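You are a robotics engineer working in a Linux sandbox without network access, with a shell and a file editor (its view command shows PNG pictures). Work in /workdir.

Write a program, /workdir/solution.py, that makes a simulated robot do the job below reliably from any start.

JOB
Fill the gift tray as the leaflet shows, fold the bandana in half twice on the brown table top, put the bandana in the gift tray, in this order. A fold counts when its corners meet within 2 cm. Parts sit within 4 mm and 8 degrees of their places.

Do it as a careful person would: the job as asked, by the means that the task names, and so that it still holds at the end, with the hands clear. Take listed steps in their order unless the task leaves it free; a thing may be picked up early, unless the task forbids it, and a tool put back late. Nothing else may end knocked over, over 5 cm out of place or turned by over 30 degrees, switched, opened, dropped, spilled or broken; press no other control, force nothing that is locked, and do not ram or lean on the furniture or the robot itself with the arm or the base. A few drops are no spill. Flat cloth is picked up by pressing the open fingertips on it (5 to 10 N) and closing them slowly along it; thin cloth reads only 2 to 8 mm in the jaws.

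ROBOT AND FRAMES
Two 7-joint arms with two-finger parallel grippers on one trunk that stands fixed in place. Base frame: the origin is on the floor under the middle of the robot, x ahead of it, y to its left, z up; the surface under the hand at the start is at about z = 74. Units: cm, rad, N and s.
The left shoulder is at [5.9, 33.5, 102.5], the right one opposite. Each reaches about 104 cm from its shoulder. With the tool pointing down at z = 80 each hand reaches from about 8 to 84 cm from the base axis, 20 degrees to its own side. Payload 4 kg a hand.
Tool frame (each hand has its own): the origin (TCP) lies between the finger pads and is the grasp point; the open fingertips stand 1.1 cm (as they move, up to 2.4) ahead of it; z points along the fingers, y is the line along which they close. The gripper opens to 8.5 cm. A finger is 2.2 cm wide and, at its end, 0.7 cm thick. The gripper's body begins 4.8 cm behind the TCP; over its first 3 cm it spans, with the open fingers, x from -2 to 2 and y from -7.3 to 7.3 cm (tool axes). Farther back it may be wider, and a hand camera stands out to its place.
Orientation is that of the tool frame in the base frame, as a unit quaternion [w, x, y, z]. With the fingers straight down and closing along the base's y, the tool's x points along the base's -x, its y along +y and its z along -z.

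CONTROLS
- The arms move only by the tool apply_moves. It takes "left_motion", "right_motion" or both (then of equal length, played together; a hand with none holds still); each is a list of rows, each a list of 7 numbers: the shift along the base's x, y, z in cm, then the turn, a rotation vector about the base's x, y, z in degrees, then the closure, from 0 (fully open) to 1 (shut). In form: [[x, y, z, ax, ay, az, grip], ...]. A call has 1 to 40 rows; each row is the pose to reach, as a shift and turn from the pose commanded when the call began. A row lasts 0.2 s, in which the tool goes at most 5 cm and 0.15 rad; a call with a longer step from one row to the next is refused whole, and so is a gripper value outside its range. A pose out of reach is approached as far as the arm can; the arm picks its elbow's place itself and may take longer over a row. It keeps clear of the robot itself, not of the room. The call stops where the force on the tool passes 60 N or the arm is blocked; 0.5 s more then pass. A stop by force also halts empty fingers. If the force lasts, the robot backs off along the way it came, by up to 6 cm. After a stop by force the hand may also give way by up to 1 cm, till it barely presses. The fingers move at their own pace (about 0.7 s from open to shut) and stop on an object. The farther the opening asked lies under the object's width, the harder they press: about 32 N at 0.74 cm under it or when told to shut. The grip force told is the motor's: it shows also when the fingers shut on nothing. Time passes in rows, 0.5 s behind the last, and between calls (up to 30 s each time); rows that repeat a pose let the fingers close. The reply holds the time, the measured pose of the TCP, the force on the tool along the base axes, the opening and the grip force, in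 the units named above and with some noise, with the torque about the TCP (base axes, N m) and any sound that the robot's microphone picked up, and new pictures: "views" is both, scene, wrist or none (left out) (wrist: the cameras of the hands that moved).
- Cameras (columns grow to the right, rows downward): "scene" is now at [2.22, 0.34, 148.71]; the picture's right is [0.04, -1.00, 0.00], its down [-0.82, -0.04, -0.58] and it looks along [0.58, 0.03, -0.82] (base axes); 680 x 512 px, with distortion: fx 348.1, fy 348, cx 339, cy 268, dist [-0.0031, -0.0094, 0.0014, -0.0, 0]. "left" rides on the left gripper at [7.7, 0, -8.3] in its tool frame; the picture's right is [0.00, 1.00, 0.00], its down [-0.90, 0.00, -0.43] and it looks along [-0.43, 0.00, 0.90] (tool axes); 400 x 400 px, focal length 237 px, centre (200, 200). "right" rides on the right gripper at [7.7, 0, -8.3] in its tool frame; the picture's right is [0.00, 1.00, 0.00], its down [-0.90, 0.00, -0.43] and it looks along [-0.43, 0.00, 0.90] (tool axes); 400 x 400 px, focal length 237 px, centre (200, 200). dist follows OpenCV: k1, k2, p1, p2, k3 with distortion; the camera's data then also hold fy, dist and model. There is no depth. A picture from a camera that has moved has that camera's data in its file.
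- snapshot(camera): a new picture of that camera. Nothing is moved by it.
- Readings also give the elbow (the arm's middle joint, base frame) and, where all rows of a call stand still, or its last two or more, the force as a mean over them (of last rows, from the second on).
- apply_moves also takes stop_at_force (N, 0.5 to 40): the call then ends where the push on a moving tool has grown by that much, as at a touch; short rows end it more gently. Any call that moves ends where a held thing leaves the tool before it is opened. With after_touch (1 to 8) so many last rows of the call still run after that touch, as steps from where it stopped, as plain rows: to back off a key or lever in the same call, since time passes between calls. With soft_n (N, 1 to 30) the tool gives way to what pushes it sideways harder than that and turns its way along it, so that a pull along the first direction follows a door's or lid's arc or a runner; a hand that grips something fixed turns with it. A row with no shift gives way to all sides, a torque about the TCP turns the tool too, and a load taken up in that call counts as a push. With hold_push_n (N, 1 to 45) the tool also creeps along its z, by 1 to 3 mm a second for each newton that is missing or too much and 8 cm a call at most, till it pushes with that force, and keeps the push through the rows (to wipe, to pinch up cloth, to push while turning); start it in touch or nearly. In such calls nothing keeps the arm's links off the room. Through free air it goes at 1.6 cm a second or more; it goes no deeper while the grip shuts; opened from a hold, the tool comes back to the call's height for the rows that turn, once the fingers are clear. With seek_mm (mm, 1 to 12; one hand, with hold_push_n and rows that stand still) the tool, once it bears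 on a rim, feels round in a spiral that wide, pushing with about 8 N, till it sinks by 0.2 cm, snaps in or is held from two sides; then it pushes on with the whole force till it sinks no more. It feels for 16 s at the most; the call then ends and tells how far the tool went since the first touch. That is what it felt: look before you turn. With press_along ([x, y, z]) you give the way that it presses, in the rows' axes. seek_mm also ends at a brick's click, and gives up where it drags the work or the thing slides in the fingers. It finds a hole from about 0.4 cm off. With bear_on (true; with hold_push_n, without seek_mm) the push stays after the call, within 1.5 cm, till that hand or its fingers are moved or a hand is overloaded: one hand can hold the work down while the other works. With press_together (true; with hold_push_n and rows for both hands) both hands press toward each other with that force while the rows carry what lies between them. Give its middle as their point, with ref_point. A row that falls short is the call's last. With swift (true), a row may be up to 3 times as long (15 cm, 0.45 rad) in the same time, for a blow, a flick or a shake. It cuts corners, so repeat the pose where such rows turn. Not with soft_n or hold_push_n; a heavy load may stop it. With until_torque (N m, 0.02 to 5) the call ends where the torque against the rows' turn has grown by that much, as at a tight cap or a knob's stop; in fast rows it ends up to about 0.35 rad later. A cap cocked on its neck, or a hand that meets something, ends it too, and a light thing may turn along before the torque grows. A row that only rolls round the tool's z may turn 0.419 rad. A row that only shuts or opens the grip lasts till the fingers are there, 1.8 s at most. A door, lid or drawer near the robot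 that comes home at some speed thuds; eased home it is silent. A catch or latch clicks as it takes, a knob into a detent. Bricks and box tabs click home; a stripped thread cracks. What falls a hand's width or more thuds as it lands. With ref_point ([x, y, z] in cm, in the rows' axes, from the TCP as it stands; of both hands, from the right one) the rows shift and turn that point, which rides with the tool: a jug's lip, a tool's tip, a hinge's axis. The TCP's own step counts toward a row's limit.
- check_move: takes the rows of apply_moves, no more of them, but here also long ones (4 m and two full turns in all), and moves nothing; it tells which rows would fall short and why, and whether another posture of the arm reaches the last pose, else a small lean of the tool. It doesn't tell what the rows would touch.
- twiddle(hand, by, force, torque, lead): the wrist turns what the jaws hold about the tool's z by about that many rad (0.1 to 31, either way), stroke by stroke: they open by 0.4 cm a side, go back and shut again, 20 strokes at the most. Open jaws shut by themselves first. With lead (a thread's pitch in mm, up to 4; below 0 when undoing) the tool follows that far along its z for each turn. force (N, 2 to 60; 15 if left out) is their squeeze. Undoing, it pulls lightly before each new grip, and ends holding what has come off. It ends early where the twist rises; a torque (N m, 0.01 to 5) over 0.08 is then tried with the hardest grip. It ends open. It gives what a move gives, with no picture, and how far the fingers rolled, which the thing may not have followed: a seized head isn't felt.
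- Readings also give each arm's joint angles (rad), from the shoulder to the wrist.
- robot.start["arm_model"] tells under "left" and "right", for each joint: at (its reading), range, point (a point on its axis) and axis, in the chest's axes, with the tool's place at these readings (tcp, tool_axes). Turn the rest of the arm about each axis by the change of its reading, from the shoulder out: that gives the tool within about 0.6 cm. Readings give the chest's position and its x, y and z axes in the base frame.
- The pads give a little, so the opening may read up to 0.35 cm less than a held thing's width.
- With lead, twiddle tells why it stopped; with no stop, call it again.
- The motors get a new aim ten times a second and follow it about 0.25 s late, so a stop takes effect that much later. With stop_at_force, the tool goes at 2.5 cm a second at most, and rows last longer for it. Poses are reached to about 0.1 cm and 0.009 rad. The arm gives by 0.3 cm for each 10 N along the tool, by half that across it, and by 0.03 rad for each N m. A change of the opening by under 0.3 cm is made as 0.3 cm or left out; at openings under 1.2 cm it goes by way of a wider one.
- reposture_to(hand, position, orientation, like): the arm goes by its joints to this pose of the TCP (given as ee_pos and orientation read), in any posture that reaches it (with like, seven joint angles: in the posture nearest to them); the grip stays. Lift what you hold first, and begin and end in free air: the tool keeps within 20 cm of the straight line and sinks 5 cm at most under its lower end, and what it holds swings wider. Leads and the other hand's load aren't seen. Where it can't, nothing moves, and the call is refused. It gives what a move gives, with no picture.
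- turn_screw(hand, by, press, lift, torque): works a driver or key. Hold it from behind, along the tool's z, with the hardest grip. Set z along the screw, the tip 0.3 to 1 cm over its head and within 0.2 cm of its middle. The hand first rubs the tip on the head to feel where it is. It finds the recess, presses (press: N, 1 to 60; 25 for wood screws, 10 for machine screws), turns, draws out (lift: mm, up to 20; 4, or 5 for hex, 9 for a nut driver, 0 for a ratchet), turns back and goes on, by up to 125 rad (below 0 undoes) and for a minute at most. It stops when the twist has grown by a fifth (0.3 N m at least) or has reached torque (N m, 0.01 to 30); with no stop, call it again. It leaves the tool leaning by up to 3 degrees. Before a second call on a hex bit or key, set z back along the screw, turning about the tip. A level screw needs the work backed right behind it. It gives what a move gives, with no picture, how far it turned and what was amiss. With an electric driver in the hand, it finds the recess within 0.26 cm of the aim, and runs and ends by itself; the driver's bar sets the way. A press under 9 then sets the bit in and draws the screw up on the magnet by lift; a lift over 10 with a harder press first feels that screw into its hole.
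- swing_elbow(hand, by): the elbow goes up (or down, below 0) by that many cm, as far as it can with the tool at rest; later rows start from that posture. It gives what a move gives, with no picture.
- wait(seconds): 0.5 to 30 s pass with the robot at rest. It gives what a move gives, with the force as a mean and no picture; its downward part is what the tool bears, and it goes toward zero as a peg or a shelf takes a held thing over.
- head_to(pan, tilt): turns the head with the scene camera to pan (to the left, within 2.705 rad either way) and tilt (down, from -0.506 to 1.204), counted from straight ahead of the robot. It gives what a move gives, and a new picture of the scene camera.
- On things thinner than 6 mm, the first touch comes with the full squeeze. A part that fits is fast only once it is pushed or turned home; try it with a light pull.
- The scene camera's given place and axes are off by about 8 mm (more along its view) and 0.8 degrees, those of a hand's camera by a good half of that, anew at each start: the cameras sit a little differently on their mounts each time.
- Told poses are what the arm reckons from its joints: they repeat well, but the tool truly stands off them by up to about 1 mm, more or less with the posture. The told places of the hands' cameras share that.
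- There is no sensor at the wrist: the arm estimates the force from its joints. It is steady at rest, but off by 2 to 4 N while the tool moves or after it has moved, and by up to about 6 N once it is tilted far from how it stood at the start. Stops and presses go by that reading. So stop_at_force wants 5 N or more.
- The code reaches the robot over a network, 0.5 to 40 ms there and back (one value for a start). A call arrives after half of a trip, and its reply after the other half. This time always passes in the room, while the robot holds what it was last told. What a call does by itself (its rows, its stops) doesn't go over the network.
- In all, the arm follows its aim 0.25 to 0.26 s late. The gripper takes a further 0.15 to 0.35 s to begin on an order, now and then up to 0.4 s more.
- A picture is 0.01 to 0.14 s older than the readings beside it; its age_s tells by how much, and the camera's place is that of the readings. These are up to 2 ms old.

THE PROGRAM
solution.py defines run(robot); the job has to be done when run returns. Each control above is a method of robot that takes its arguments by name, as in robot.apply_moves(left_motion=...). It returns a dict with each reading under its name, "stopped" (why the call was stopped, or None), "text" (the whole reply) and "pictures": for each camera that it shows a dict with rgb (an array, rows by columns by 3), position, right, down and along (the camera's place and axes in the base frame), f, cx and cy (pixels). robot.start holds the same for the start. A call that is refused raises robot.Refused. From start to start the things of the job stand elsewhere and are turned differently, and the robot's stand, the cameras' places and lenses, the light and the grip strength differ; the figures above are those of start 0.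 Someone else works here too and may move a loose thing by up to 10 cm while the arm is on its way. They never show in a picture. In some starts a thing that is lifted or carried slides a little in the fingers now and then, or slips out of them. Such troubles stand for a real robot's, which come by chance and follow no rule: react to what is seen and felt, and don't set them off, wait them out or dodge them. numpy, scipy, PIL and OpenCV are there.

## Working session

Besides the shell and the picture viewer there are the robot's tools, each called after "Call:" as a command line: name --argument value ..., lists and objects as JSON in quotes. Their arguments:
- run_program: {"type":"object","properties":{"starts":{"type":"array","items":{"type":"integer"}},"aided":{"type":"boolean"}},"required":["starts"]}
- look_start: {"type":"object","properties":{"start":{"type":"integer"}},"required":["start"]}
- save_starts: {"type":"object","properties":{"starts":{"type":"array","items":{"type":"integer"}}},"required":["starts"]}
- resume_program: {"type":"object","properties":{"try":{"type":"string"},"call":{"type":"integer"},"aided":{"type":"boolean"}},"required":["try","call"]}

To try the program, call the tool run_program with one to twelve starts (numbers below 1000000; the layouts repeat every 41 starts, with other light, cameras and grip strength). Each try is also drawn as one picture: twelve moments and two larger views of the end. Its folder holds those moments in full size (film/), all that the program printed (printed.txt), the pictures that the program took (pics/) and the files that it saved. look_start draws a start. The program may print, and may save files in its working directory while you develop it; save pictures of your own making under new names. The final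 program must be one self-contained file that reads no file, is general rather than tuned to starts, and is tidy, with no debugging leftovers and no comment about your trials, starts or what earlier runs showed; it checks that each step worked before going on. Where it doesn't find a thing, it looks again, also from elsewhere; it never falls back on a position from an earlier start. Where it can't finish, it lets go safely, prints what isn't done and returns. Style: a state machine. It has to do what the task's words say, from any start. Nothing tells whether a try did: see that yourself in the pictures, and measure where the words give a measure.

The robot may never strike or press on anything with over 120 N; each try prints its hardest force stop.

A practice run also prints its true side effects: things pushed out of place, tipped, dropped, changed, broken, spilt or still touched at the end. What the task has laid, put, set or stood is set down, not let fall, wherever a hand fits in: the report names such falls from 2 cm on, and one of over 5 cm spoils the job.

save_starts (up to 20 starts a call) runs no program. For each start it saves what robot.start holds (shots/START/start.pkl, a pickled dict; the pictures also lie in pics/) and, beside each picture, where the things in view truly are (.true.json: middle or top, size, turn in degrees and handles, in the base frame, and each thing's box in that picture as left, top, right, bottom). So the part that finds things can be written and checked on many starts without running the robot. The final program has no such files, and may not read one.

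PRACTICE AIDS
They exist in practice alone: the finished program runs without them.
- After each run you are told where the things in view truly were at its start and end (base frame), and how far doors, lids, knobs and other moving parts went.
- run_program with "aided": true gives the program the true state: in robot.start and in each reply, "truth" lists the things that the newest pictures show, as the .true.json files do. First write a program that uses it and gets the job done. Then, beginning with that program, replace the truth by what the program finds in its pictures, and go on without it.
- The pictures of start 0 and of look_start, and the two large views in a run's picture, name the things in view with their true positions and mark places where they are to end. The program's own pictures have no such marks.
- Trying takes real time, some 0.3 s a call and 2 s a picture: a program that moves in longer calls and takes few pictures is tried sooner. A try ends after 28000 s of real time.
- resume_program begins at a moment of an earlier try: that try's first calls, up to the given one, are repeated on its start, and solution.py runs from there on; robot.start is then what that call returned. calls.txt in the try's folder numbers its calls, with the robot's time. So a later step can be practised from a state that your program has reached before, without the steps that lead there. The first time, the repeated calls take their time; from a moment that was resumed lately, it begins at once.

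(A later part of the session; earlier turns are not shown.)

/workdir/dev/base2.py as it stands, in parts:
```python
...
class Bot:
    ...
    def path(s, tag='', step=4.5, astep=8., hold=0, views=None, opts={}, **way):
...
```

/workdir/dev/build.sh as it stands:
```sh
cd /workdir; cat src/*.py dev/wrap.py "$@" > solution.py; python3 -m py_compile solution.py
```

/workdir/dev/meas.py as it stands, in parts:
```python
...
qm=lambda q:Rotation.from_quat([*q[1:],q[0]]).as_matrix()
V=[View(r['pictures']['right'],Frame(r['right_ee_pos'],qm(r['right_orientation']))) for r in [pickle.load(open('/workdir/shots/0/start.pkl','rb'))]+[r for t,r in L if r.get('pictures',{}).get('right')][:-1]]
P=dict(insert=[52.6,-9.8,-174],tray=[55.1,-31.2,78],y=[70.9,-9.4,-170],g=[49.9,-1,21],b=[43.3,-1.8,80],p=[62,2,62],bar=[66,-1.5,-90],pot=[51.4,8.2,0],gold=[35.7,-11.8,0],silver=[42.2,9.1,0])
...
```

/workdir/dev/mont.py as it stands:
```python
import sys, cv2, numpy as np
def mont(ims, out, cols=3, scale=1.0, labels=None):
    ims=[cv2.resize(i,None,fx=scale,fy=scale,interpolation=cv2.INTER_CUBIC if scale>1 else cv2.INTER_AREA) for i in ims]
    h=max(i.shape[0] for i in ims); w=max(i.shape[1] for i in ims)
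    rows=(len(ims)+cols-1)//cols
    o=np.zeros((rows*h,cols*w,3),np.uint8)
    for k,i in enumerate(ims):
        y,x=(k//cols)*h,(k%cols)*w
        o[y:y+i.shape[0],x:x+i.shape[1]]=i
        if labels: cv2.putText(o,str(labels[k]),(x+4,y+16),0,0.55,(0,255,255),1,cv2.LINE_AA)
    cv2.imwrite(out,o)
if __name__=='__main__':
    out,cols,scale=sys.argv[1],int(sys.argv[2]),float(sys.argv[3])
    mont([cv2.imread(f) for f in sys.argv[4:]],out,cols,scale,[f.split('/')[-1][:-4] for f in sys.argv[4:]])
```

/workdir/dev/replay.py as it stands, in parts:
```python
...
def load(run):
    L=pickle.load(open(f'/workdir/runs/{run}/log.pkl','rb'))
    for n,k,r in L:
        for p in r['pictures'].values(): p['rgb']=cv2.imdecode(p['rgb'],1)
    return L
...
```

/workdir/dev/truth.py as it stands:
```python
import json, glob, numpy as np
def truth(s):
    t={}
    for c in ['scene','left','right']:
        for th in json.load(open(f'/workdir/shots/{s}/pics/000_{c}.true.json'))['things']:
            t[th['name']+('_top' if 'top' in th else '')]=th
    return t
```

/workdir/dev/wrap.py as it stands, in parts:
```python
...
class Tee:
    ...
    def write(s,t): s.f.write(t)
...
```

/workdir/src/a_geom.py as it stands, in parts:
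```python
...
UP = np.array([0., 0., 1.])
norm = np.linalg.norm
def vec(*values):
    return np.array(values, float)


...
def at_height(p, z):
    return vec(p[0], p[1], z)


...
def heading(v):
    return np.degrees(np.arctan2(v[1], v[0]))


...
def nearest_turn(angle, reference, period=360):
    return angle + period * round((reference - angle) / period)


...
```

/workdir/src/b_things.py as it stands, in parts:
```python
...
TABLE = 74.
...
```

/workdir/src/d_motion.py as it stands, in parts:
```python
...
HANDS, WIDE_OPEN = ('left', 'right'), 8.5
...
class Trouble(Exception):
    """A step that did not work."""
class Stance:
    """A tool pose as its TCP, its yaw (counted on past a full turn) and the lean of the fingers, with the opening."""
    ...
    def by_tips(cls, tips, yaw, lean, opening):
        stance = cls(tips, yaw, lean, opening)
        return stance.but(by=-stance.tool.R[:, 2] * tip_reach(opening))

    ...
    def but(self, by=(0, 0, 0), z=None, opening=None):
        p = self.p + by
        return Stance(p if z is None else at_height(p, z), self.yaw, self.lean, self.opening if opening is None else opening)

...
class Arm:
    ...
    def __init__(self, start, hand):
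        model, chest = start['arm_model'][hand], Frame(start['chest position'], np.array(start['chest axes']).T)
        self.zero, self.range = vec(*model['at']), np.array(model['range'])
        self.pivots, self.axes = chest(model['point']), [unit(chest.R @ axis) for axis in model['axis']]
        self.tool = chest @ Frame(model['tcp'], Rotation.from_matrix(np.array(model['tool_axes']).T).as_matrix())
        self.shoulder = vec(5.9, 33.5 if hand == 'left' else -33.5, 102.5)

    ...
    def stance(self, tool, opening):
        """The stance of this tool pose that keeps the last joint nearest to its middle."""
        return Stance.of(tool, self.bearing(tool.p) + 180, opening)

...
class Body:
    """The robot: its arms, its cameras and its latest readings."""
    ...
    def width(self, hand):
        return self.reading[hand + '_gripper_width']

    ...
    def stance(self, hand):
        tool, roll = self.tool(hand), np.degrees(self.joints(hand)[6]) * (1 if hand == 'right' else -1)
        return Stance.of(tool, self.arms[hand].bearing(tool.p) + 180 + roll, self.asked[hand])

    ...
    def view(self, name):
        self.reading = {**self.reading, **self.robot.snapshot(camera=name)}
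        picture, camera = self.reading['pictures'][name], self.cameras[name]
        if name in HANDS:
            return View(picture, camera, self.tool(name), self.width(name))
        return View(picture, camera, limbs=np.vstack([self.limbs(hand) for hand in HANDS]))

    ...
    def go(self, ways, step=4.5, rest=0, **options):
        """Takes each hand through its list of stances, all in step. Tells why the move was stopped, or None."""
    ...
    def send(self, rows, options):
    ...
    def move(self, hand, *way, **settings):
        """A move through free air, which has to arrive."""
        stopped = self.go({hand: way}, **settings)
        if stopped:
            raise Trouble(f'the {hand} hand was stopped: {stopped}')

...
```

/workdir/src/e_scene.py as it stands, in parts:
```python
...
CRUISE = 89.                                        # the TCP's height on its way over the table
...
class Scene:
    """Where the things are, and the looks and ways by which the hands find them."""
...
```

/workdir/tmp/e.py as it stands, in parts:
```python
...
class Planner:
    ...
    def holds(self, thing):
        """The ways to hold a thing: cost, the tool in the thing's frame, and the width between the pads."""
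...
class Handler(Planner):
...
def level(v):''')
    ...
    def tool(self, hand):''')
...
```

View /workdir/runs/012_start7/film.png

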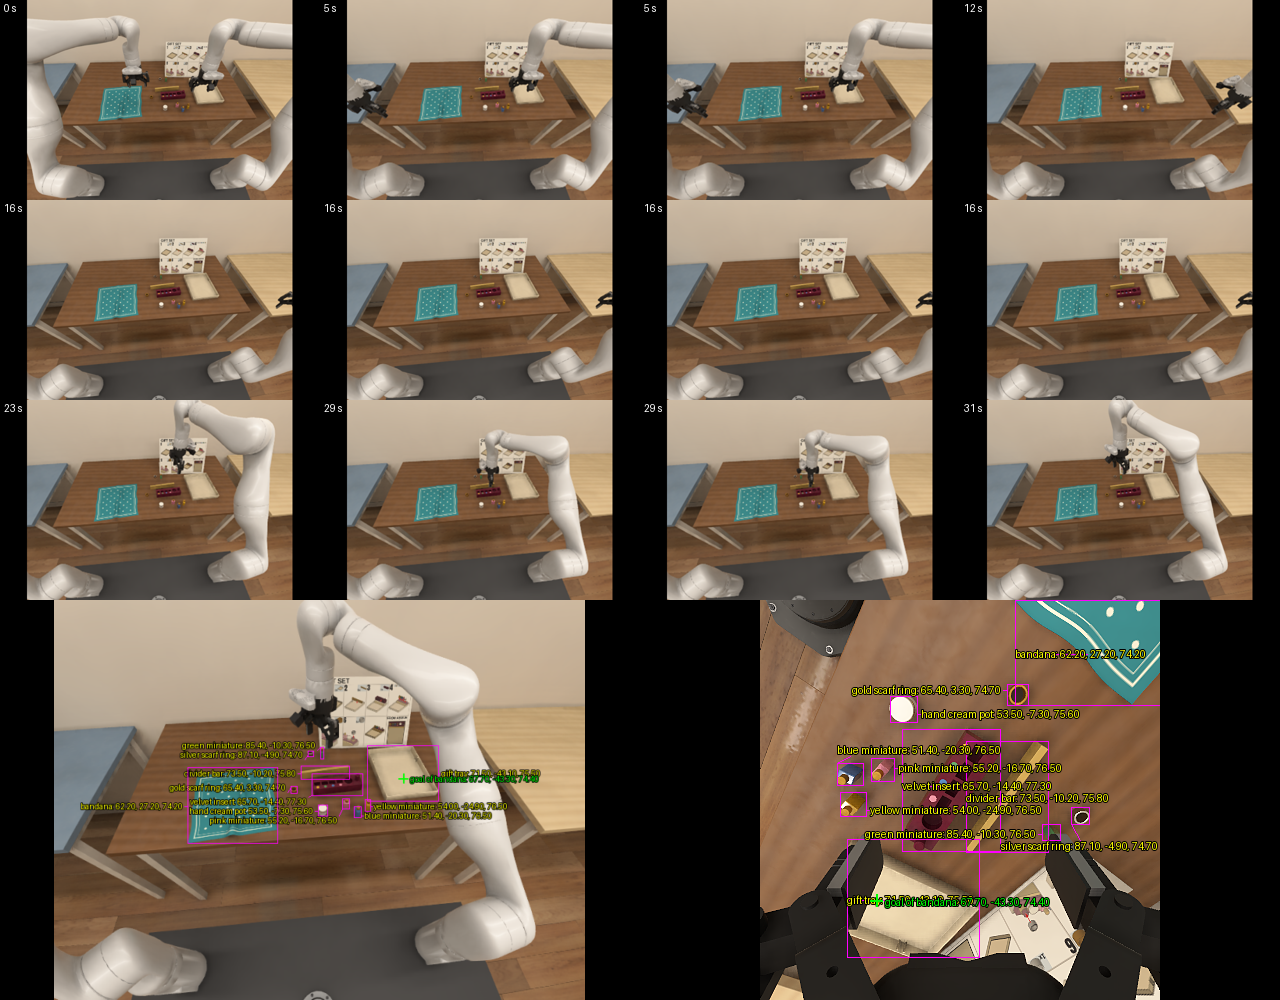

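```bash
cd /workdir && ls runs/011_start28/pics | grep png | tr '\n' ' '; cut -c1-170 runs/011_start28/printed.txt | head -50; python3 dev/mont.py tmp/m.png 4 0.75 $(ls runs/011_start28/pics/*_right.png runs/011_start28/pics/*_scene.png| sort | tail -12)
```

```text
000_left.png 000_right.png 000_scene.png 005_left.png 005_right.png 007_left.png 007_right.png 007_scene.png 012_left.png 012_right.png 012_scene.png 017_right.png 018_right.png 018_scene.png 023_right.png 023_scene.png 026_right.png 028_right.png 028_scene.png over     l t5.2 (6s) p [47.06 13.31 93.2 ] err [-0.01 -0.02 -0.02]  F [0.9, -1.9, -1.0] w 5.92 gf 0.1 q7 0.2
over     r t5.2 (6s) p [ 52.07 -22.73  94.31] err [-0.03 -0.02 -0.04]  F [1.1, -1.4, 1.1] w 5.8 gf 0.1 q7 -2.3
over     l t9.1 (6s) p [53.37 22.2  86.31] err [-0.01  0.04  0.04]  F [1.1, -1.1, -0.4] w 4.12 gf 0.0 q7 -1.1
over     r t9.1 (6s) p [54.7   1.8  86.28] err [0.03 0.01 0.01]  F [1.4, 0.3, 1.2] w 4.0 gf 0.1 q7 -2.1
near     l t10.2 (3s) p [53.4  22.22 76.79] err [0.02 0.06 0.02]  F [-0.2, -0.6, -0.2] w 4.12 gf 0.1 q7 -1.0
near     r t10.2 (3s) p [54.68  1.74 76.8 ] err [ 0.01 -0.05  0.03]  F [1.4, -0.8, 1.4] w 4.0 gf 0.1 q7 -2.1
press    l t14.3 (20s) p [53.4  22.14 76.52] err   F [-0.8, -0.5, 8.0] w 0.2 gf 32.1 q7 -1.0
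press    r t14.3 (20s) p [54.76  1.9  76.55] err   F [1.3, 0.0, 7.4] w 0.2 gf 32.2 q7 -2.1
    cloth [[38.1, 27.4, 74.2], [40.6, -5.3, 74.1], [69.9, -3.8, 74.3], [67.8, 29.7, 74.1]] open 0.87 top 76.9 {}
lift     l t16.6 (13s) p [53.4  22.17 94.1 ] err [ 0.    0.03 -0.3 ]  F [1.4, -1.5, -0.8] w 0.2 gf 31.6 q7 -1.2
lift     r t16.6 (13s) p [54.63  1.8  93.86] err [-0.13 -0.1  -0.54]  F [2.1, 0.6, 0.1] w 0.2 gf 31.6 q7 -2.1
    cloth [[53.1, 28.3, 76.5], [54.5, -4.0, 76.1], [57.5, -4.3, 76.6], [54.4, 28.0, 76.2]] open 0.1 top 93.0 {}
carry    l t18.6 (10s) p [59.31 22.57 91.39] err [-0.06  0.03 -0.04]  F [-0.6, -1.3, -0.7] w 0.2 gf 31.6 q7 -1.2
carry    r t18.6 (10s) p [60.7   2.14 91.42] err [ 0.04 -0.03 -0.01]  F [1.6, 0.1, 0.5] w 0.2 gf 31.5 q7 -2.1
drape    l t23.1 (24s) p [42.76 21.49 77.26] err [-0.01  0.    0.01]  F [1.1, -1.2, -0.7] w 0.2 gf 31.8 q7 -0.5
drape    r t23.1 (24s) p [44.06  1.13 77.29] err [-0.    0.01  0.04]  F [1.1, -0.8, 1.7] w 0.2 gf 32.3 q7 -2.4
open     l t24.4 (6s) p [42.76 21.49 77.26] err [0. 0. 0.]  F [1.3, -1.1, -0.7] w 3.01 gf 0.2 q7 -0.5
open     r t24.4 (6s) p [44.06  1.13 77.29] err [0. 0. 0.]  F [1.3, -0.5, 1.6] w 3.01 gf 0.1 q7 -2.4
up       l t26.2 (4s) p [51.41 22.03 91.99] err [ 0.03 -0.01 -0.01]  F [0.2, -1.3, 0.2] w 8.51 gf 0.2 q7 -1.2
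up       r t26.2 (4s) p [52.65  1.64 91.97] err [-0.02 -0.02 -0.03]  F [1.2, -0.8, 0.9] w 8.51 gf 0.1 q7 -2.1
    cloth [[57.8, 29.0, 74.1], [60.0, -4.1, 74.2], [60.1, -4.6, 74.5], [58.4, 28.9, 74.2]] open 0.5 top 76.1 {}
away     l t28.1 (2s) p [44.97 50.04 98.03] err [-0.03  0.04  0.03]  F [0.5, -0.7, -0.2] w 8.51 gf 0.2 q7 -0.5
over     r t31.1 (2s) p [51.28 11.95 86.13] err [-0.02  0.11  0.01]  F [0.7, -0.9, 1.4] w 5.0 gf 0.0 q7 -0.9
near     r t32.2 (2s) p [51.38 11.79 76.68] err [ 0.08 -0.05  0.06]  F [0.5, -0.6, 0.6] w 5.0 gf 0.0 q7 -0.9
press    r t36.1 (15s) p [51.39 12.   76.64] err   F [1.9, 0.7, 7.3] w 0.76 gf 19.0 q7 -0.9
    cloth [[58.1, 27.7, 74.1], [60.3, -2.3, 74.2], [60.5, -2.7, 74.5], [59.1, 26.7, 74.2]] open 0.43 top 77.8 {}
lift     r t38.4 (10s) p [51.35 11.78 93.87] err [-0.04 -0.22 -0.53]  F [0.6, -0.5, 0.3] w 0.43 gf 8.8 q7 -0.8
    cloth [[58.1, 15.9, 76.2], [59.1, 14.0, 76.2], [60.5, 11.7, 77.0], [57.6, 16.1, 77.5]] open 0.1 top 93.1 {}
carry    r t40.1 (6s) p [50.97 17.31 90.9 ] err [-0.01 -0.03 -0.03]  F [0.8, -0.7, 1.0] w 0.43 gf 8.8 q7 -0.9
drape    r t45.4 (23s) p [51.92  0.84 77.04] err [-0.03  0.   -0.07]  F [1.6, 0.4, 2.0] w 0.43 gf 8.9 q7 -0.4
open     r t47.5 (6s) p [51.91  0.85 77.16] err [-0.01  0.01  0.12]  F [1.5, 0.0, 0.9] w 3.04 gf 0.1 q7 -0.4
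up       r t49.2 (4s) p [51.46  9.75 91.95] err [ 0.04 -0.1  -0.05]  F [1.7, -0.6, -0.7] w 8.51 gf 0.1 q7 -0.8
    cloth [[58.7, 17.9, 74.3], [58.7, 17.8, 74.1], [59.8, 16.2, 74.1], [59.2, 16.3, 74.6]] open 0.26 top 78.4 {}
over     r t50.5 (1s) p [51.94  1.45 86.36] err [0.02 0.09 0.09]  F [0.5, 0.2, -0.2] w 4.0 gf 0.0 q7 -0.7
near     r t51.6 (2s) p [51.87  1.36 76.76] err [-0.05 -0.   -0.01]  F [1.3, -1.1, 0.2] w 4.0 gf 0.2 q7 -0.8
press    r t56.1 (15s) p [51.96  1.39 76.72] err   F [0.3, -2.8, 8.3] w 0.29 gf 31.3 q7 -0.8
    cloth [[58.7, 17.0, 74.3], [58.7, 17.0, 74.1], [59.9, 15.4, 74.1], [59.4, 14.4, 74.7]] open 0.25 top 78.2 {}
lift     r t59.2 (13s) p [ 51.82   1.38 100.99] err [-0.14 -0.01 -0.41]  F [0.8, -0.1, -0.9] w 0.29 gf 31.6 q7 -0.7
    cloth [[58.4, 1.9, 82.5], [58.5, 0.6, 82.4], [57.2, -0.7, 82.4], [59.0, 2.6, 85.6]] open 0.08 top 101.0 {}
carry    r t64.9 (28s) p [ 59.88 -55.2   92.41] err [ 0.05 -0.03  0.08]  F [-0.1, 0.1, 1.5] w 0.29 gf 31.6 q7 0.5
drape    r t68.8 (25s) p [ 63.04 -67.63  80.24] err [-0.89  2.84  2.65]  F [1.4, 0.9, 1.4] w 0.29 gf 31.8 q7 0.8
['left_joint angles: [0.4, 0.59, 1.304, 1.695, -0.593, 1.323, -0.552]', 'right_joint angles: [-0.637, 1.443, -0.284, 0.072, 0.096, 1.84, 0.85]', 'right hand out of reach,
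ERR short
```

View /workdir/tmp/m.png

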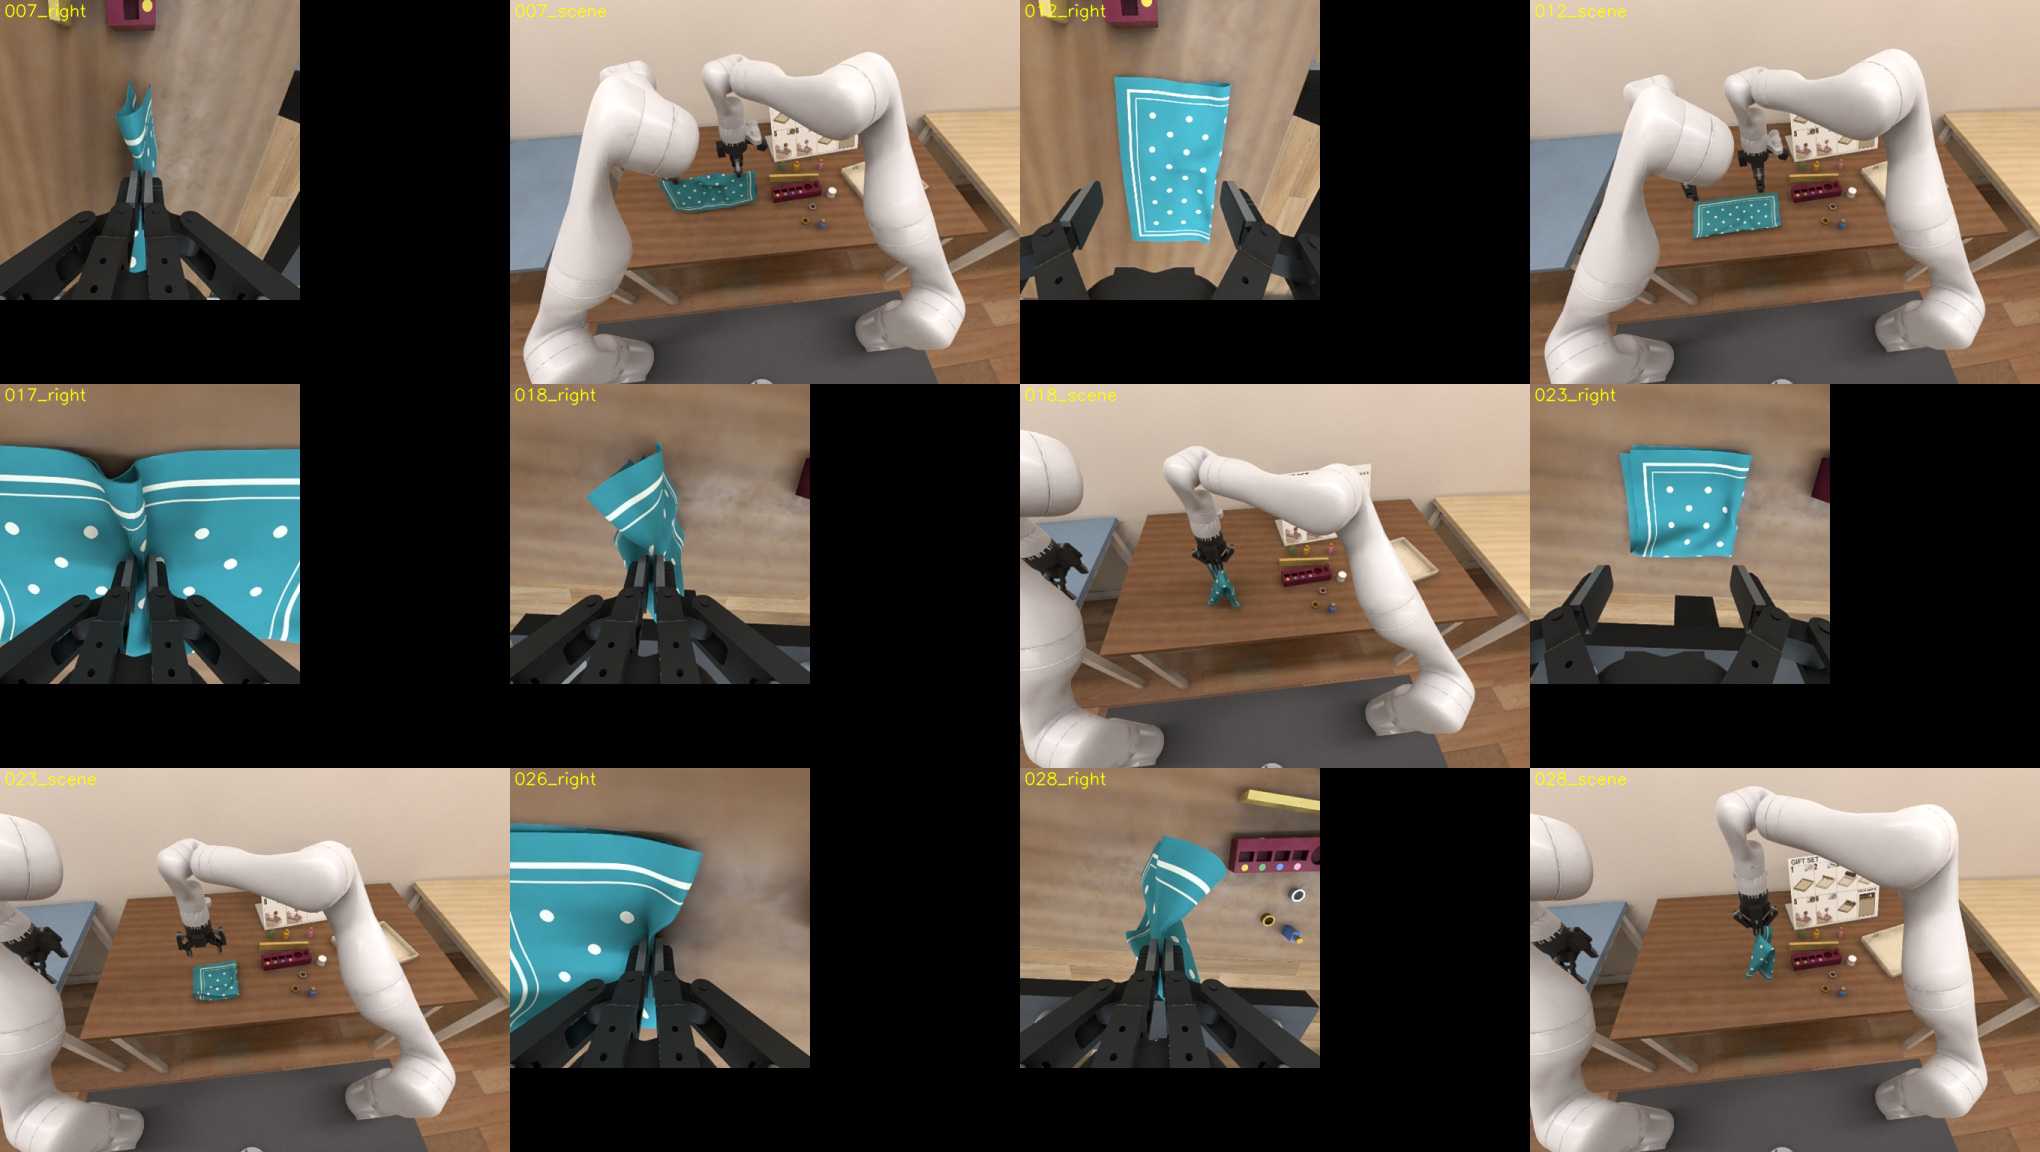

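```bash
cd /workdir && python3 - <<'E'
import sys; sys.path.insert(0,'dev')
from truth import *
for s in range(40):
    t=truth(s); b=t['bandana']; c=np.array(b['own_corners']); e=(c[0]+c[3]-c[1]-c[2])[:2]; e/=np.linalg.norm(e); m=c.mean(0)[:2]
    r=m-e*11.5; lf=t.get('leaflet',{}); tr=t['gift tray']
    print(s,m.round(0),'yaw %3.0f'%(np.degrees(np.arctan2(e[1],e[0]))-90),'xmin %.0f'%c[:,0].min(),'R %.0f L %.0f'%(np.hypot(*(r-(5.9,-33.5))),np.hypot(*(m+e*11.5-(5.9,33.5)))),'leaf',np.round(lf.get('centre',[0,0])[:2]),lf.get('yaw'),'tray',np.round(tr['centre'][:2]),tr['yaw'],'len %.1f %.1f'%(np.linalg.norm(c[0]-c[1]),np.linalg.norm(c[2]-c[3])))
E
```

```text
0 [56. 33.] yaw   4 xmin 39 R 75 L 51 leaf [0 0] None tray [ 55. -31.] 78.0 len 31.8 33.1
1 [56. 23.] yaw   6 xmin 38 R 69 L 49 leaf [ 87. -44.] -91.0 tray [ 57. -46.] 7.0 len 31.8 33.1
2 [62. 34.] yaw  21 xmin 41 R 83 L 53 leaf [0 0] None tray [ 58. -39.] 36.0 len 31.7 33.1
3 [53. 17.] yaw  13 xmin 34 R 64 L 45 leaf [0 0] None tray [ 54. -55.] 113.0 len 31.8 33.0
4 [53. 28.] yaw   3 xmin 36 R 69 L 47 leaf [0 0] None tray [ 54. -40.] -77.0 len 31.9 33.0
5 [63. 32.] yaw  -3 xmin 46 R 78 L 58 leaf [0 0] None tray [ 58. -39.] -174.0 len 31.7 33.1
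6 [55. 29.] yaw  11 xmin 36 R 73 L 48 leaf [0 0] None tray [ 47. -37.] -1.0 len 31.7 33.0
7 [62. 27.] yaw   4 xmin 44 R 75 L 56 leaf [0 0] None tray [ 72. -43.] -87.0 len 31.7 33.1
8 [60. 23.] yaw  16 xmin 39 R 73 L 51 leaf [ 86. -37.] -77.0 tray [ 58. -49.] 6.0 len 31.7 33.1
9 [54. 23.] yaw  20 xmin 33 R 69 L 44 leaf [0 0] None tray [ 52. -42.] 81.0 len 31.8 33.0
10 [68. 30.] yaw -15 xmin 48 R 79 L 65 leaf [0 0] None tray [ 60. -48.] 161.0 len 31.7 33.1
11 [58. 29.] yaw -10 xmin 39 R 72 L 55 leaf [ 93. -19.] -89.0 tray [ 59. -44.] -61.0 len 31.7 33.0
12 [55. 29.] yaw   4 xmin 38 R 71 L 49 leaf [ 90. -24.] -82.0 tray [ 58. -38.] -55.0 len 31.8 33.1
13 [58. 31.] yaw   8 xmin 40 R 76 L 51 leaf [ 85. -33.] -101.0 tray [ 53. -39.] 172.0 len 31.8 33.1
14 [72. 19.] yaw  -1 xmin 55 R 77 L 66 leaf [0 0] None tray [ 70. -54.] 91.0 len 31.8 33.0
15 [54. 26.] yaw   3 xmin 37 R 68 L 48 leaf [0 0] None tray [ 62. -49.] -25.0 len 31.8 33.0
16 [64. 16.] yaw  -3 xmin 46 R 69 L 59 leaf [0 0] None tray [ 68. -52.] 162.0 len 31.7 33.2
17 [63. 13.] yaw   7 xmin 44 R 68 L 56 leaf [0 0] None tray [ 71. -57.] -89.0 len 31.8 33.0
18 [54. 12.] yaw   0 xmin 37 R 59 L 49 leaf [0 0] None tray [ 56. -56.] -116.0 len 31.7 33.0
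19 [60. 24.] yaw   5 xmin 42 R 72 L 53 leaf [0 0] None tray [ 61. -50.] 160.0 len 31.8 33.0
20 [51. 31.] yaw  14 xmin 31 R 72 L 43 leaf [0 0] None tray [ 51. -42.] 1.0 len 31.8 33.1
21 [60. 14.] yaw   4 xmin 42 R 66 L 54 leaf [0 0] None tray [ 61. -56.] -19.0 len 31.8 33.1
22 [63. 20.] yaw -18 xmin 43 R 68 L 61 leaf [ 93. -47.] -76.0 tray [ 55. -49.] -91.0 len 31.8 33.1
23 [50. 20.] yaw  -0 xmin 34 R 61 L 44 leaf [ 86. -44.] -79.0 tray [ 53. -51.] -112.0 len 31.8 33.1
24 [69. 33.] yaw   8 xmin 51 R 85 L 63 leaf [0 0] None tray [ 66. -37.] -18.0 len 31.8 33.1
25 [70. 19.] yaw   5 xmin 52 R 77 L 63 leaf [0 0] None tray [ 72. -51.] -75.0 len 31.8 33.0
26 [61. 20.] yaw  17 xmin 40 R 72 L 52 leaf [0 0] None tray [ 64. -50.] 10.0 len 31.8 33.1
27 [63. 15.] yaw   2 xmin 46 R 68 L 57 leaf [0 0] None tray [ 64. -61.] 166.0 len 31.7 33.1
28 [54. 12.] yaw   4 xmin 36 R 60 L 48 leaf [0 0] None tray [ 61. -59.] 15.0 len 31.8 33.0
29 [64. 18.] yaw  12 xmin 44 R 72 L 56 leaf [0 0] None tray [ 70. -56.] -68.0 len 31.7 33.1
30 [58. 19.] yaw  16 xmin 38 R 69 L 49 leaf [0 0] None tray [ 54. -52.] -103.0 len 31.8 33.1
31 [50. 29.] yaw   4 xmin 32 R 68 L 44 leaf [0 0] None tray [ 55. -30.] 80.0 len 31.8 33.1
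32 [61. 23.] yaw  18 xmin 40 R 74 L 51 leaf [0 0] None tray [ 65. -45.] -168.0 len 31.7 33.0
33 [57. 22.] yaw   5 xmin 39 R 68 L 50 leaf [0 0] None tray [ 66. -54.] 138.0 len 31.7 33.1
34 [55. 19.] yaw   7 xmin 36 R 65 L 47 leaf [0 0] None tray [ 56. -54.] -54.0 len 31.8 33.0
35 [52. 17.] yaw  13 xmin 32 R 62 L 43 leaf [ 85. -47.] -93.0 tray [ 49. -46.] -88.0 len 31.7 33.1
36 [51. 26.] yaw  -2 xmin 34 R 65 L 45 leaf [ 87. -34.] -99.0 tray [ 56. -39.] -1.0 len 31.7 33.0
37 [55. 13.] yaw  -1 xmin 38 R 60 L 50 leaf [0 0] None tray [ 54. -58.] -106.0 len 31.8 33.1
38 [57. 27.] yaw   3 xmin 40 R 71 L 51 leaf [ 86. -23.] -109.0 tray [ 50. -47.] -162.0 len 31.9 33.0
39 [58. 28.] yaw   9 xmin 39 R 74 L 50 leaf [ 87. -37.] -92.0 tray [ 58. -42.] 151.0 len 31.8 33.0
```

```bash
cd /workdir && cat > dev/c_lib.py <<'E'
import os,json,fcntl
def job():
    with open('/workdir/tmp/queue.txt','r+') as f:
        fcntl.flock(f,fcntl.LOCK_EX); L=f.read().strip().split('\n'); f.seek(0); f.truncate(); f.write('\n'.join(L[1:]))
    print('! job',L[0]); return L[0]
def setup(robot):
    if 'arm_model' not in robot.start: robot.start={**robot.start,'arm_model':pickle.load(open('/workdir/shots/0/start.pkl','rb'))['arm_model']}
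    global body,scene,RB
    RB=robot; body=Body(robot); scene=Scene(body)
    for h in HANDS: body.asked[h]=0 if body.holds(h) else min(8.5,body.width(h))
def corners(): return np.array(RB.truth['bandana']['own_corners'])
def report(tag,cam='right'):
    body.view(cam); c=corners(); d=norm(c[:,None]-c[None],axis=2)
    print('!',tag,'max %.1f'%d.max(),'pairs %.1f %.1f'%(d[0,3],d[1,2]),' '.join(str(list(np.round(x-c.mean(0),1))).replace('np.float64','').replace('(','').replace(')','').replace(' ','') for x in c),'top',RB.truth['bandana']['top_z'],'w',body.width('right'))
def travel(goals,cruise=CRUISE):
    st={h:body.stance(h) for h in goals}
    r=body.go({h:[st[h].but(z=max(st[h].p[2],cruise)),g.but(z=max(g.p[2],cruise)),g] for h,g in goals.items()})
    if r: raise Trouble(r)
def pinch(goals,push=8,n=8,shift=None):
    travel({h:g.but(by=2*UP) for h,g in goals.items()},85)
    body.go({h:[g.but(by=.6*UP)] for h,g in goals.items()})
    now={h:body.stance(h) for h in goals}
    rows={h:[s]*3+[s.but(opening=s.opening*(1-t),by=(0,0,0) if shift is None else shift*t) for t in np.linspace(0,1,n+1)[1:]] for h,s in now.items()}
    body.send({h:r+r[-1:]*2 for h,r in rows.items()},dict(hold_push_n=push))
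def lift(hands,H,step=2):
    body.go({h:[body.stance(h).but(z=TABLE+2.4+H)] for h in hands},step=step)
def drape(ends,yaws,d,L,tilt=25,extra=1.5,floor=TABLE,zend=.9,more=0,lean=vec(0,0,0),step=1.5):
    def at(h,t): return Stance.by_tips(at_height(ends[h]-d*(more+(L+extra)*(1-t)),floor+zend+(L-zend+.5)*(1-t)),yaws[h],lean-d*tilt*t,0)
    body.go({h:[at(h,0).but(z=body.stance(h).p[2]),at(h,0)] for h in ends},step=3,rest=3)
    body.go({h:[at(h,t) for t in np.linspace(.1,1,10)]+[at(h,1).but(by=d*more)] for h in ends},step=step)
def release(hands,d,w=3):
    body.go({h:[body.stance(h).but(opening=w)] for h in hands})
    st={h:body.stance(h) for h in hands}
    body.go({h:[s.but(by=-4*s.tool.R[:,2]),Stance(at_height(s.p-d*8,92),s.yaw)] for h,s in st.items()})
def yaw_y(d,ref): return nearest_turn(heading(d)-90,ref,180)
def fold1(w0=4,inb=5,tilt=15,to=None):
    c=corners(); Lm,Rm=(c[0]+c[3])/2,(c[1]+c[2])/2; e=level(Lm-Rm); f=np.cross(e,UP)
    Y=dict(left=yaw_y(f,270),right=yaw_y(f,90)); P=dict(left=Lm-e*inb,right=Rm+e*inb)
    pinch({h:Stance.by_tips(at_height(P[h],TABLE),Y[h],(0,0),w0) for h in P})
    lift(P,18)
    drape({h:P[h]-f*7+(0,5,0) for h in P},Y,-f,16.5-w0/2,tilt); release(P,-f); report('fold1')
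    body.move('left',Stance((40,55,98),body.stance('left').yaw))
def strip():
    c=corners(); S,T=(c[1]+c[2])/2,(c[0]+c[3])/2; f=level(T-S); e=np.cross(f,UP)
    return at_height((S+T)/2,TABLE),f,e
def fold2(w0=5,inb=8,push=8,tilt=25,n=8,unpinch=0,**kw):
    m,f,e=strip(); p=m-e*inb; Y=dict(right=yaw_y(f,180))
    pinch(dict(right=Stance.by_tips(p,Y['right'],(0,0),w0)),push,n); report('pinch')
    lift(Y,18); report('hang')
    drape(dict(right=p-f*8),Y,-f,16.5-w0/2,tilt,**kw); report('laid')
    release(Y,-f); report('fold2')
def exp(robot):
    setup(robot); exec(job(),globals())
E
sh dev/build.sh dev/c_lib.py; printf 'fold1()\nfold1()\n' > tmp/queue.txt
```

```text
(no output)
```

Call:
run_program --starts '[23,34]' --aided true

```text
start 23: the program ran to its end; ended at 36 s after 11 calls; force stops 0; side effects: none; picture: runs/018_start23/film.png
truly, at the start (base frame, cm): gift tray middle [53.0, -50.8, 75.5], turned -112.0 degrees; divider bar middle [51.8, -31.0, 75.8], turned 178.0 degrees; velvet insert middle [49.5, -14.7, 77.3], turned 170.0 degrees; yellow miniature middle [62.3, -26.3, 76.5], turned -133.0 degrees; green miniature middle [37.3, -28.7, 76.5], turned 129.0 degrees; blue miniature middle [45.3, -22.2, 76.5], turned -24.0 degrees; pink miniature middle [33.1, -17.9, 76.5], turned -60.0 degrees; hand cream pot middle [56.7, -25.7, 75.6], turned -141.0 degrees; gold scarf ring middle [67.4, -20.6, 74.7], turned -88.0 degrees; silver scarf ring middle [60.8, -4.4, 74.7], turned 15.0 degrees; bandana middle [50.3, 20.3, 74.2], its own corners [[33.8, 36.1, 74.2], [34.0, 4.3, 74.1], [66.6, 3.6, 74.3], [66.9, 36.7, 74.1]], 94% lying open; brown table top top [65.5, -13.0, 74.0], turned -90.0 degrees; gift tray top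 [49.5, -49.4, 74.4], turned -112.0 degrees; leaflet middle [86.4, -43.9, 87.3], turned -79.0 degrees
truly, at the end (base frame, cm): gift tray middle [53.0, -50.8, 75.5], turned -112.0 degrees; divider bar middle [51.8, -31.0, 75.8], turned 178.0 degrees; velvet insert middle [49.5, -14.7, 77.3], turned 170.0 degrees; yellow miniature middle [62.3, -26.3, 76.5], turned -133.0 degrees; green miniature middle [37.3, -28.7, 76.5], turned 129.0 degrees; blue miniature middle [45.3, -22.2, 76.5], turned -24.0 degrees; pink miniature middle [33.1, -17.9, 76.5], turned -60.0 degrees; hand cream pot middle [56.7, -25.7, 75.6], turned -141.0 degrees; silver scarf ring middle [60.8, -4.4, 74.7], turned 15.0 degrees; bandana middle [50.3, 25.3, 74.3], its own corners [[52.7, 42.1, 74.2], [52.6, 8.8, 74.1], [58.3, 8.2, 74.2], [58.7, 41.7, 74.1]], 49% lying open; brown table top top [65.5, -13.0, 74.0], turned -90.0 degrees
ok
! job fold1()
! fold1 max 34.4 pairs 6.0 5.7 [-2.9,16.9,0.0] [-3.0,-16.4,-0.1] [2.7,-17.0,0.0] [3.1,16.5,-0.1] top 75.8 w 8.53

start 34: the program ran to its end; ended at 28 s after 11 calls; force stops 0; side effects: none; picture: runs/018_start34/film.png
truly, at the start (base frame, cm): gift tray middle [56.2, -54.4, 75.5], turned -54.0 degrees; divider bar middle [69.1, -18.4, 75.8], turned -89.0 degrees; velvet insert middle [59.3, -17.1, 77.3], turned -104.0 degrees; yellow miniature middle [37.9, 0.6, 76.5], turned -179.0 degrees; green miniature middle [73.8, -8.8, 76.5], turned -170.0 degrees; blue miniature middle [49.1, -33.3, 76.5], turned 18.0 degrees; pink miniature middle [47.6, -8.1, 76.5], turned -26.0 degrees; hand cream pot middle [33.0, -28.3, 75.6], turned 9.0 degrees; gold scarf ring middle [37.9, -22.1, 74.7], turned 46.0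 degrees; silver scarf ring middle [46.0, -15.5, 74.7], turned 132.0 degrees; bandana middle [54.5, 18.9, 74.2], its own corners [[36.2, 32.5, 74.2], [40.3, 1.0, 74.1], [72.7, 4.4, 74.3], [68.9, 37.2, 74.1]], 94% lying open; brown table top top [70.5, -13.0, 74.0], turned -90.0 degrees; gift tray top [53.2, -56.7, 74.4], turned -54.0 degrees
truly, at the end (base frame, cm): gift tray middle [56.2, -54.4, 75.5], turned -54.0 degrees; divider bar middle [69.1, -18.4, 75.8], turned -89.0 degrees; velvet insert middle [59.3, -17.1, 77.3], turned -104.0 degrees; yellow miniature middle [37.9, 0.6, 76.5], turned -179.0 degrees; green miniature middle [73.8, -8.8, 76.5], turned -170.0 degrees; pink miniature middle [47.6, -8.1, 76.5], turned -26.0 degrees; hand cream pot middle [33.0, -28.3, 75.6], turned 9.0 degrees; gold scarf ring middle [37.9, -22.1, 74.7], turned 46.0 degrees; silver scarf ring middle [46.0, -15.5, 74.7], turned 132.0 degrees; bandana middle [61.4, 23.8, 75.1], its own corners [[58.7, 40.2, 74.3], [60.6, 8.3, 74.1], [61.5, 7.7, 74.2], [59.9, 39.9, 74.1]], 29% lying open; gift tray top [53.2, -56.7, 74.4], turned -54.0 degrees
ok
! job fold1()
! fold1 max 32.6 pairs 1.3 1.1 [-1.5,16.2,0.1] [0.4,-15.7,-0.1] [1.3,-16.3,0.0] [-0.3,15.9,-0.1] top 78.3 w 3.0
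```

```bash
cd /workdir && cut -c1-260 runs/018_start23/calls.log runs/018_start34/calls.log; python3 dev/mont.py tmp/m.png 4 0.7 runs/018_start23/film/{03,05,06,07,08,11}* runs/018_start34/film/{05,06,07,08,09,11}*
```

```text
! job fold1()
1 apply t5.6 r6  l[21] [45.12 18.33 91.12] F[-0.3, 2.3, -0.9] w5.85 g0.1 q[0.8 1.  0.4] r[21] [ 50.64 -12.45  90.63] F[0.6, -0.4, 0.1] w5.85 g0.2 q[ 0.6  1.1 -2.4] 
2 apply t9.5 r11  l[16] [50.24 31.47 78.23] F[-1.8, 2.2, 0.6] w4.11 g0.1 q[ 1.1  1.  -0.7] r[16] [50.31  8.91 78.3 ] F[1.1, -0.6, 0.8] w4.11 g0.2 q[ 0.3  1.  -2.1] 
3 apply t10.4 r13  l[1] [50.44 31.38 76.91] F[-0.7, 1.4, -0.3] w4.11 g0.0 q[ 1.   1.  -0.7] r[1] [50.39  8.96 76.79] F[1.0, -0.9, 1.2] w4.11 g0.0 q[ 0.3  1.  -2.1] 
4 apply t20.5 r60 hold_push_n=8 l[13] [50.45 31.38 76.53] F[-0.7, 2.4, 9.6] w0.2 g30.0 q[ 1.   0.9 -0.7] r[13] [50.44  9.11 76.51] F[1.3, 0.4, 7.9] w0.2 g29.8 q[ 0.3  1.  -2.1] 
5 apply t22.9 r78  l[9] [50.43 31.3  93.96] F[-2.3, 1.2, -0.6] w0.2 g29.8 q[ 1.3  1.3 -0.9] r[9] [50.36  8.95 93.9 ] F[1.2, -0.1, -0.4] w0.2 g29.8 q[ 0.4  1.4 -2.2] 
6 apply t24.8 r92  l[8] [59.32 36.44 93.9 ] F[-2.2, 1.5, -0.4] w0.2 g29.6 q[ 1.2  1.4 -0.9] r[8] [58.55 13.49 93.85] F[-0.3, -1.1, 1.0] w0.2 g29.4 q[ 0.4  1.9 -2.3] 
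7 apply t29.9 r124  l[22] [42.75 36.45 77.31] F[-0.2, 1.2, -0.5] w0.2 g30.0 q[0.9 0.6 0.2] r[22] [42.71 13.96 77.3 ] F[0.7, 1.4, 0.9] w0.2 g29.9 q[ 0.5  0.7 -2.4] 
8 apply t31.2 r130  l[1] [42.73 36.34 77.31] F[0.1, 1.3, 0.1] w2.99 g0.1 q[0.9 0.6 0.2] r[1] [42.72 13.96 77.3 ] F[0.6, 1.4, 1.0] w2.99 g0.0 q[ 0.5  0.7 -2.4] 
9 apply t33.3 r136  l[5] [50.73 36.44 91.98] F[0.6, 0.6, 1.5] w8.53 g0.1 q[ 1.2  1.2 -0.8] r[5] [50.74 13.98 91.98] F[1.0, -0.4, 0.3] w8.53 g0.0 q[ 0.4  1.4 -2.2] 
10 snaps t0.0 r137 camera=right 
! fold1 max 34.4 pairs 6.0 5.7 [-2.9,16.9,0.0] [-3.0,-16.4,-0.1] [2.7,-17.0,0.0] [3.1,16.5,-0.1] top 75.8 w 8.53
11 apply t35.6 r141  l[5] [40.03 54.91 97.95] F[-0.5, 0.4, 1.4] w8.53 g0.0 q[ 1.3  1.3 -0.4] 
! job fold1()
1 apply t5.5 r5  l[21] [49.96 19.48 90.76] F[1.0, 0.1, 0.9] w5.92 g0.0 q[0.3 1.  0.3] r[21] [50.73 -9.34 94.96] F[0.3, 0.2, -2.2] w5.88 g0.0 q[-0.6  1.2 -0.2] 
2 apply t9.9 r10  l[17] [53.12 29.85 78.24] F[0.7, 0.9, 1.2] w3.92 g0.0 q[ 0.7  0.8 -1.1] r[17] [55.89  7.65 78.24] F[1.1, 0.1, -1.3] w4.0 g0.1 q[-0.   1.1 -2.1] 
3 apply t10.7 r11  l[1] [53.17 29.92 76.91] F[1.7, 0.0, -0.3] w3.92 g0.0 q[ 0.7  0.8 -1.1] r[1] [55.94  7.68 76.93] F[0.3, 0.6, -1.0] w4.0 g0.1 q[-0.   1.1 -2.2] 
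4 apply t16.8 r37 hold_push_n=8 l[13] [53.26 29.87 76.52] F[1.1, -0.2, 8.7] w0.2 g35.3 q[ 0.7  0.8 -1.1] r[13] [56.03  7.86 76.56] F[-0.9, -0.6, 7.9] w0.2 g35.3 q[-0.   1.1 -2.2] 
5 apply t19.1 r48  l[9] [53.18 29.9  94.07] F[-0.5, 0.0, 0.7] w0.2 g34.5 q[ 0.9  1.2 -1.3] r[9] [55.87  7.62 93.62] F[-0.5, -2.0, -2.0] w0.2 g35.1 q[-0.   1.4 -2.1] 
6 apply t21.2 r58  l[8] [59.83 34.45 94.02] F[0.9, -0.2, 1.1] w0.2 g34.9 q[ 0.9  1.3 -1.2] r[8] [60.76 11.   93.54] F[0.3, -0.3, -1.1] w0.2 g34.7 q[ 0.   1.9 -2.1] 
7 apply t22.3 r65  l[23] [60.14 35.12 92.07] F[1.7, -1.4, 0.7] w0.2 g34.5 q[ 0.9  1.3 -1.2] r[23] [61.23 11.54 92.57] F[0.8, -0.5, -2.1] w0.2 g34.3 q[ 0.   1.8 -2.1] 
8 apply t23.6 r75  l[1] [60.12 35.11 92.08] F[1.5, -1.2, 0.8] w3.0 g0.1 q[ 0.9  1.3 -1.2] r[1] [61.23 11.53 92.58] F[0.7, -0.7, -2.0] w3.0 g0.1 q[ 0.   1.8 -2.1] 
9 apply t24.9 r78  l[4] [60.11 35.14 96.08] F[0.7, 0.0, 1.1] w3.0 g0.0 q[ 0.9  1.3 -1.2] r[4] [61.18 11.41 93.51] F[0.2, -1.4, -0.7] w3.0 g0.0 q[ 0.   1.8 -2.1] 
10 snaps t0.0 r79 camera=right 
! fold1 max 32.6 pairs 1.3 1.1 [-1.5,16.2,0.1] [0.4,-15.7,-0.1] [1.3,-16.3,0.0] [-0.3,15.9,-0.1] top 78.3 w 3.0
11 apply t27.6 r84  l[7] [40.1  54.96 97.99] F[0.4, -0.5, 0.5] w8.53 g0.1 q[ 1.   1.2 -0.7] 
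```

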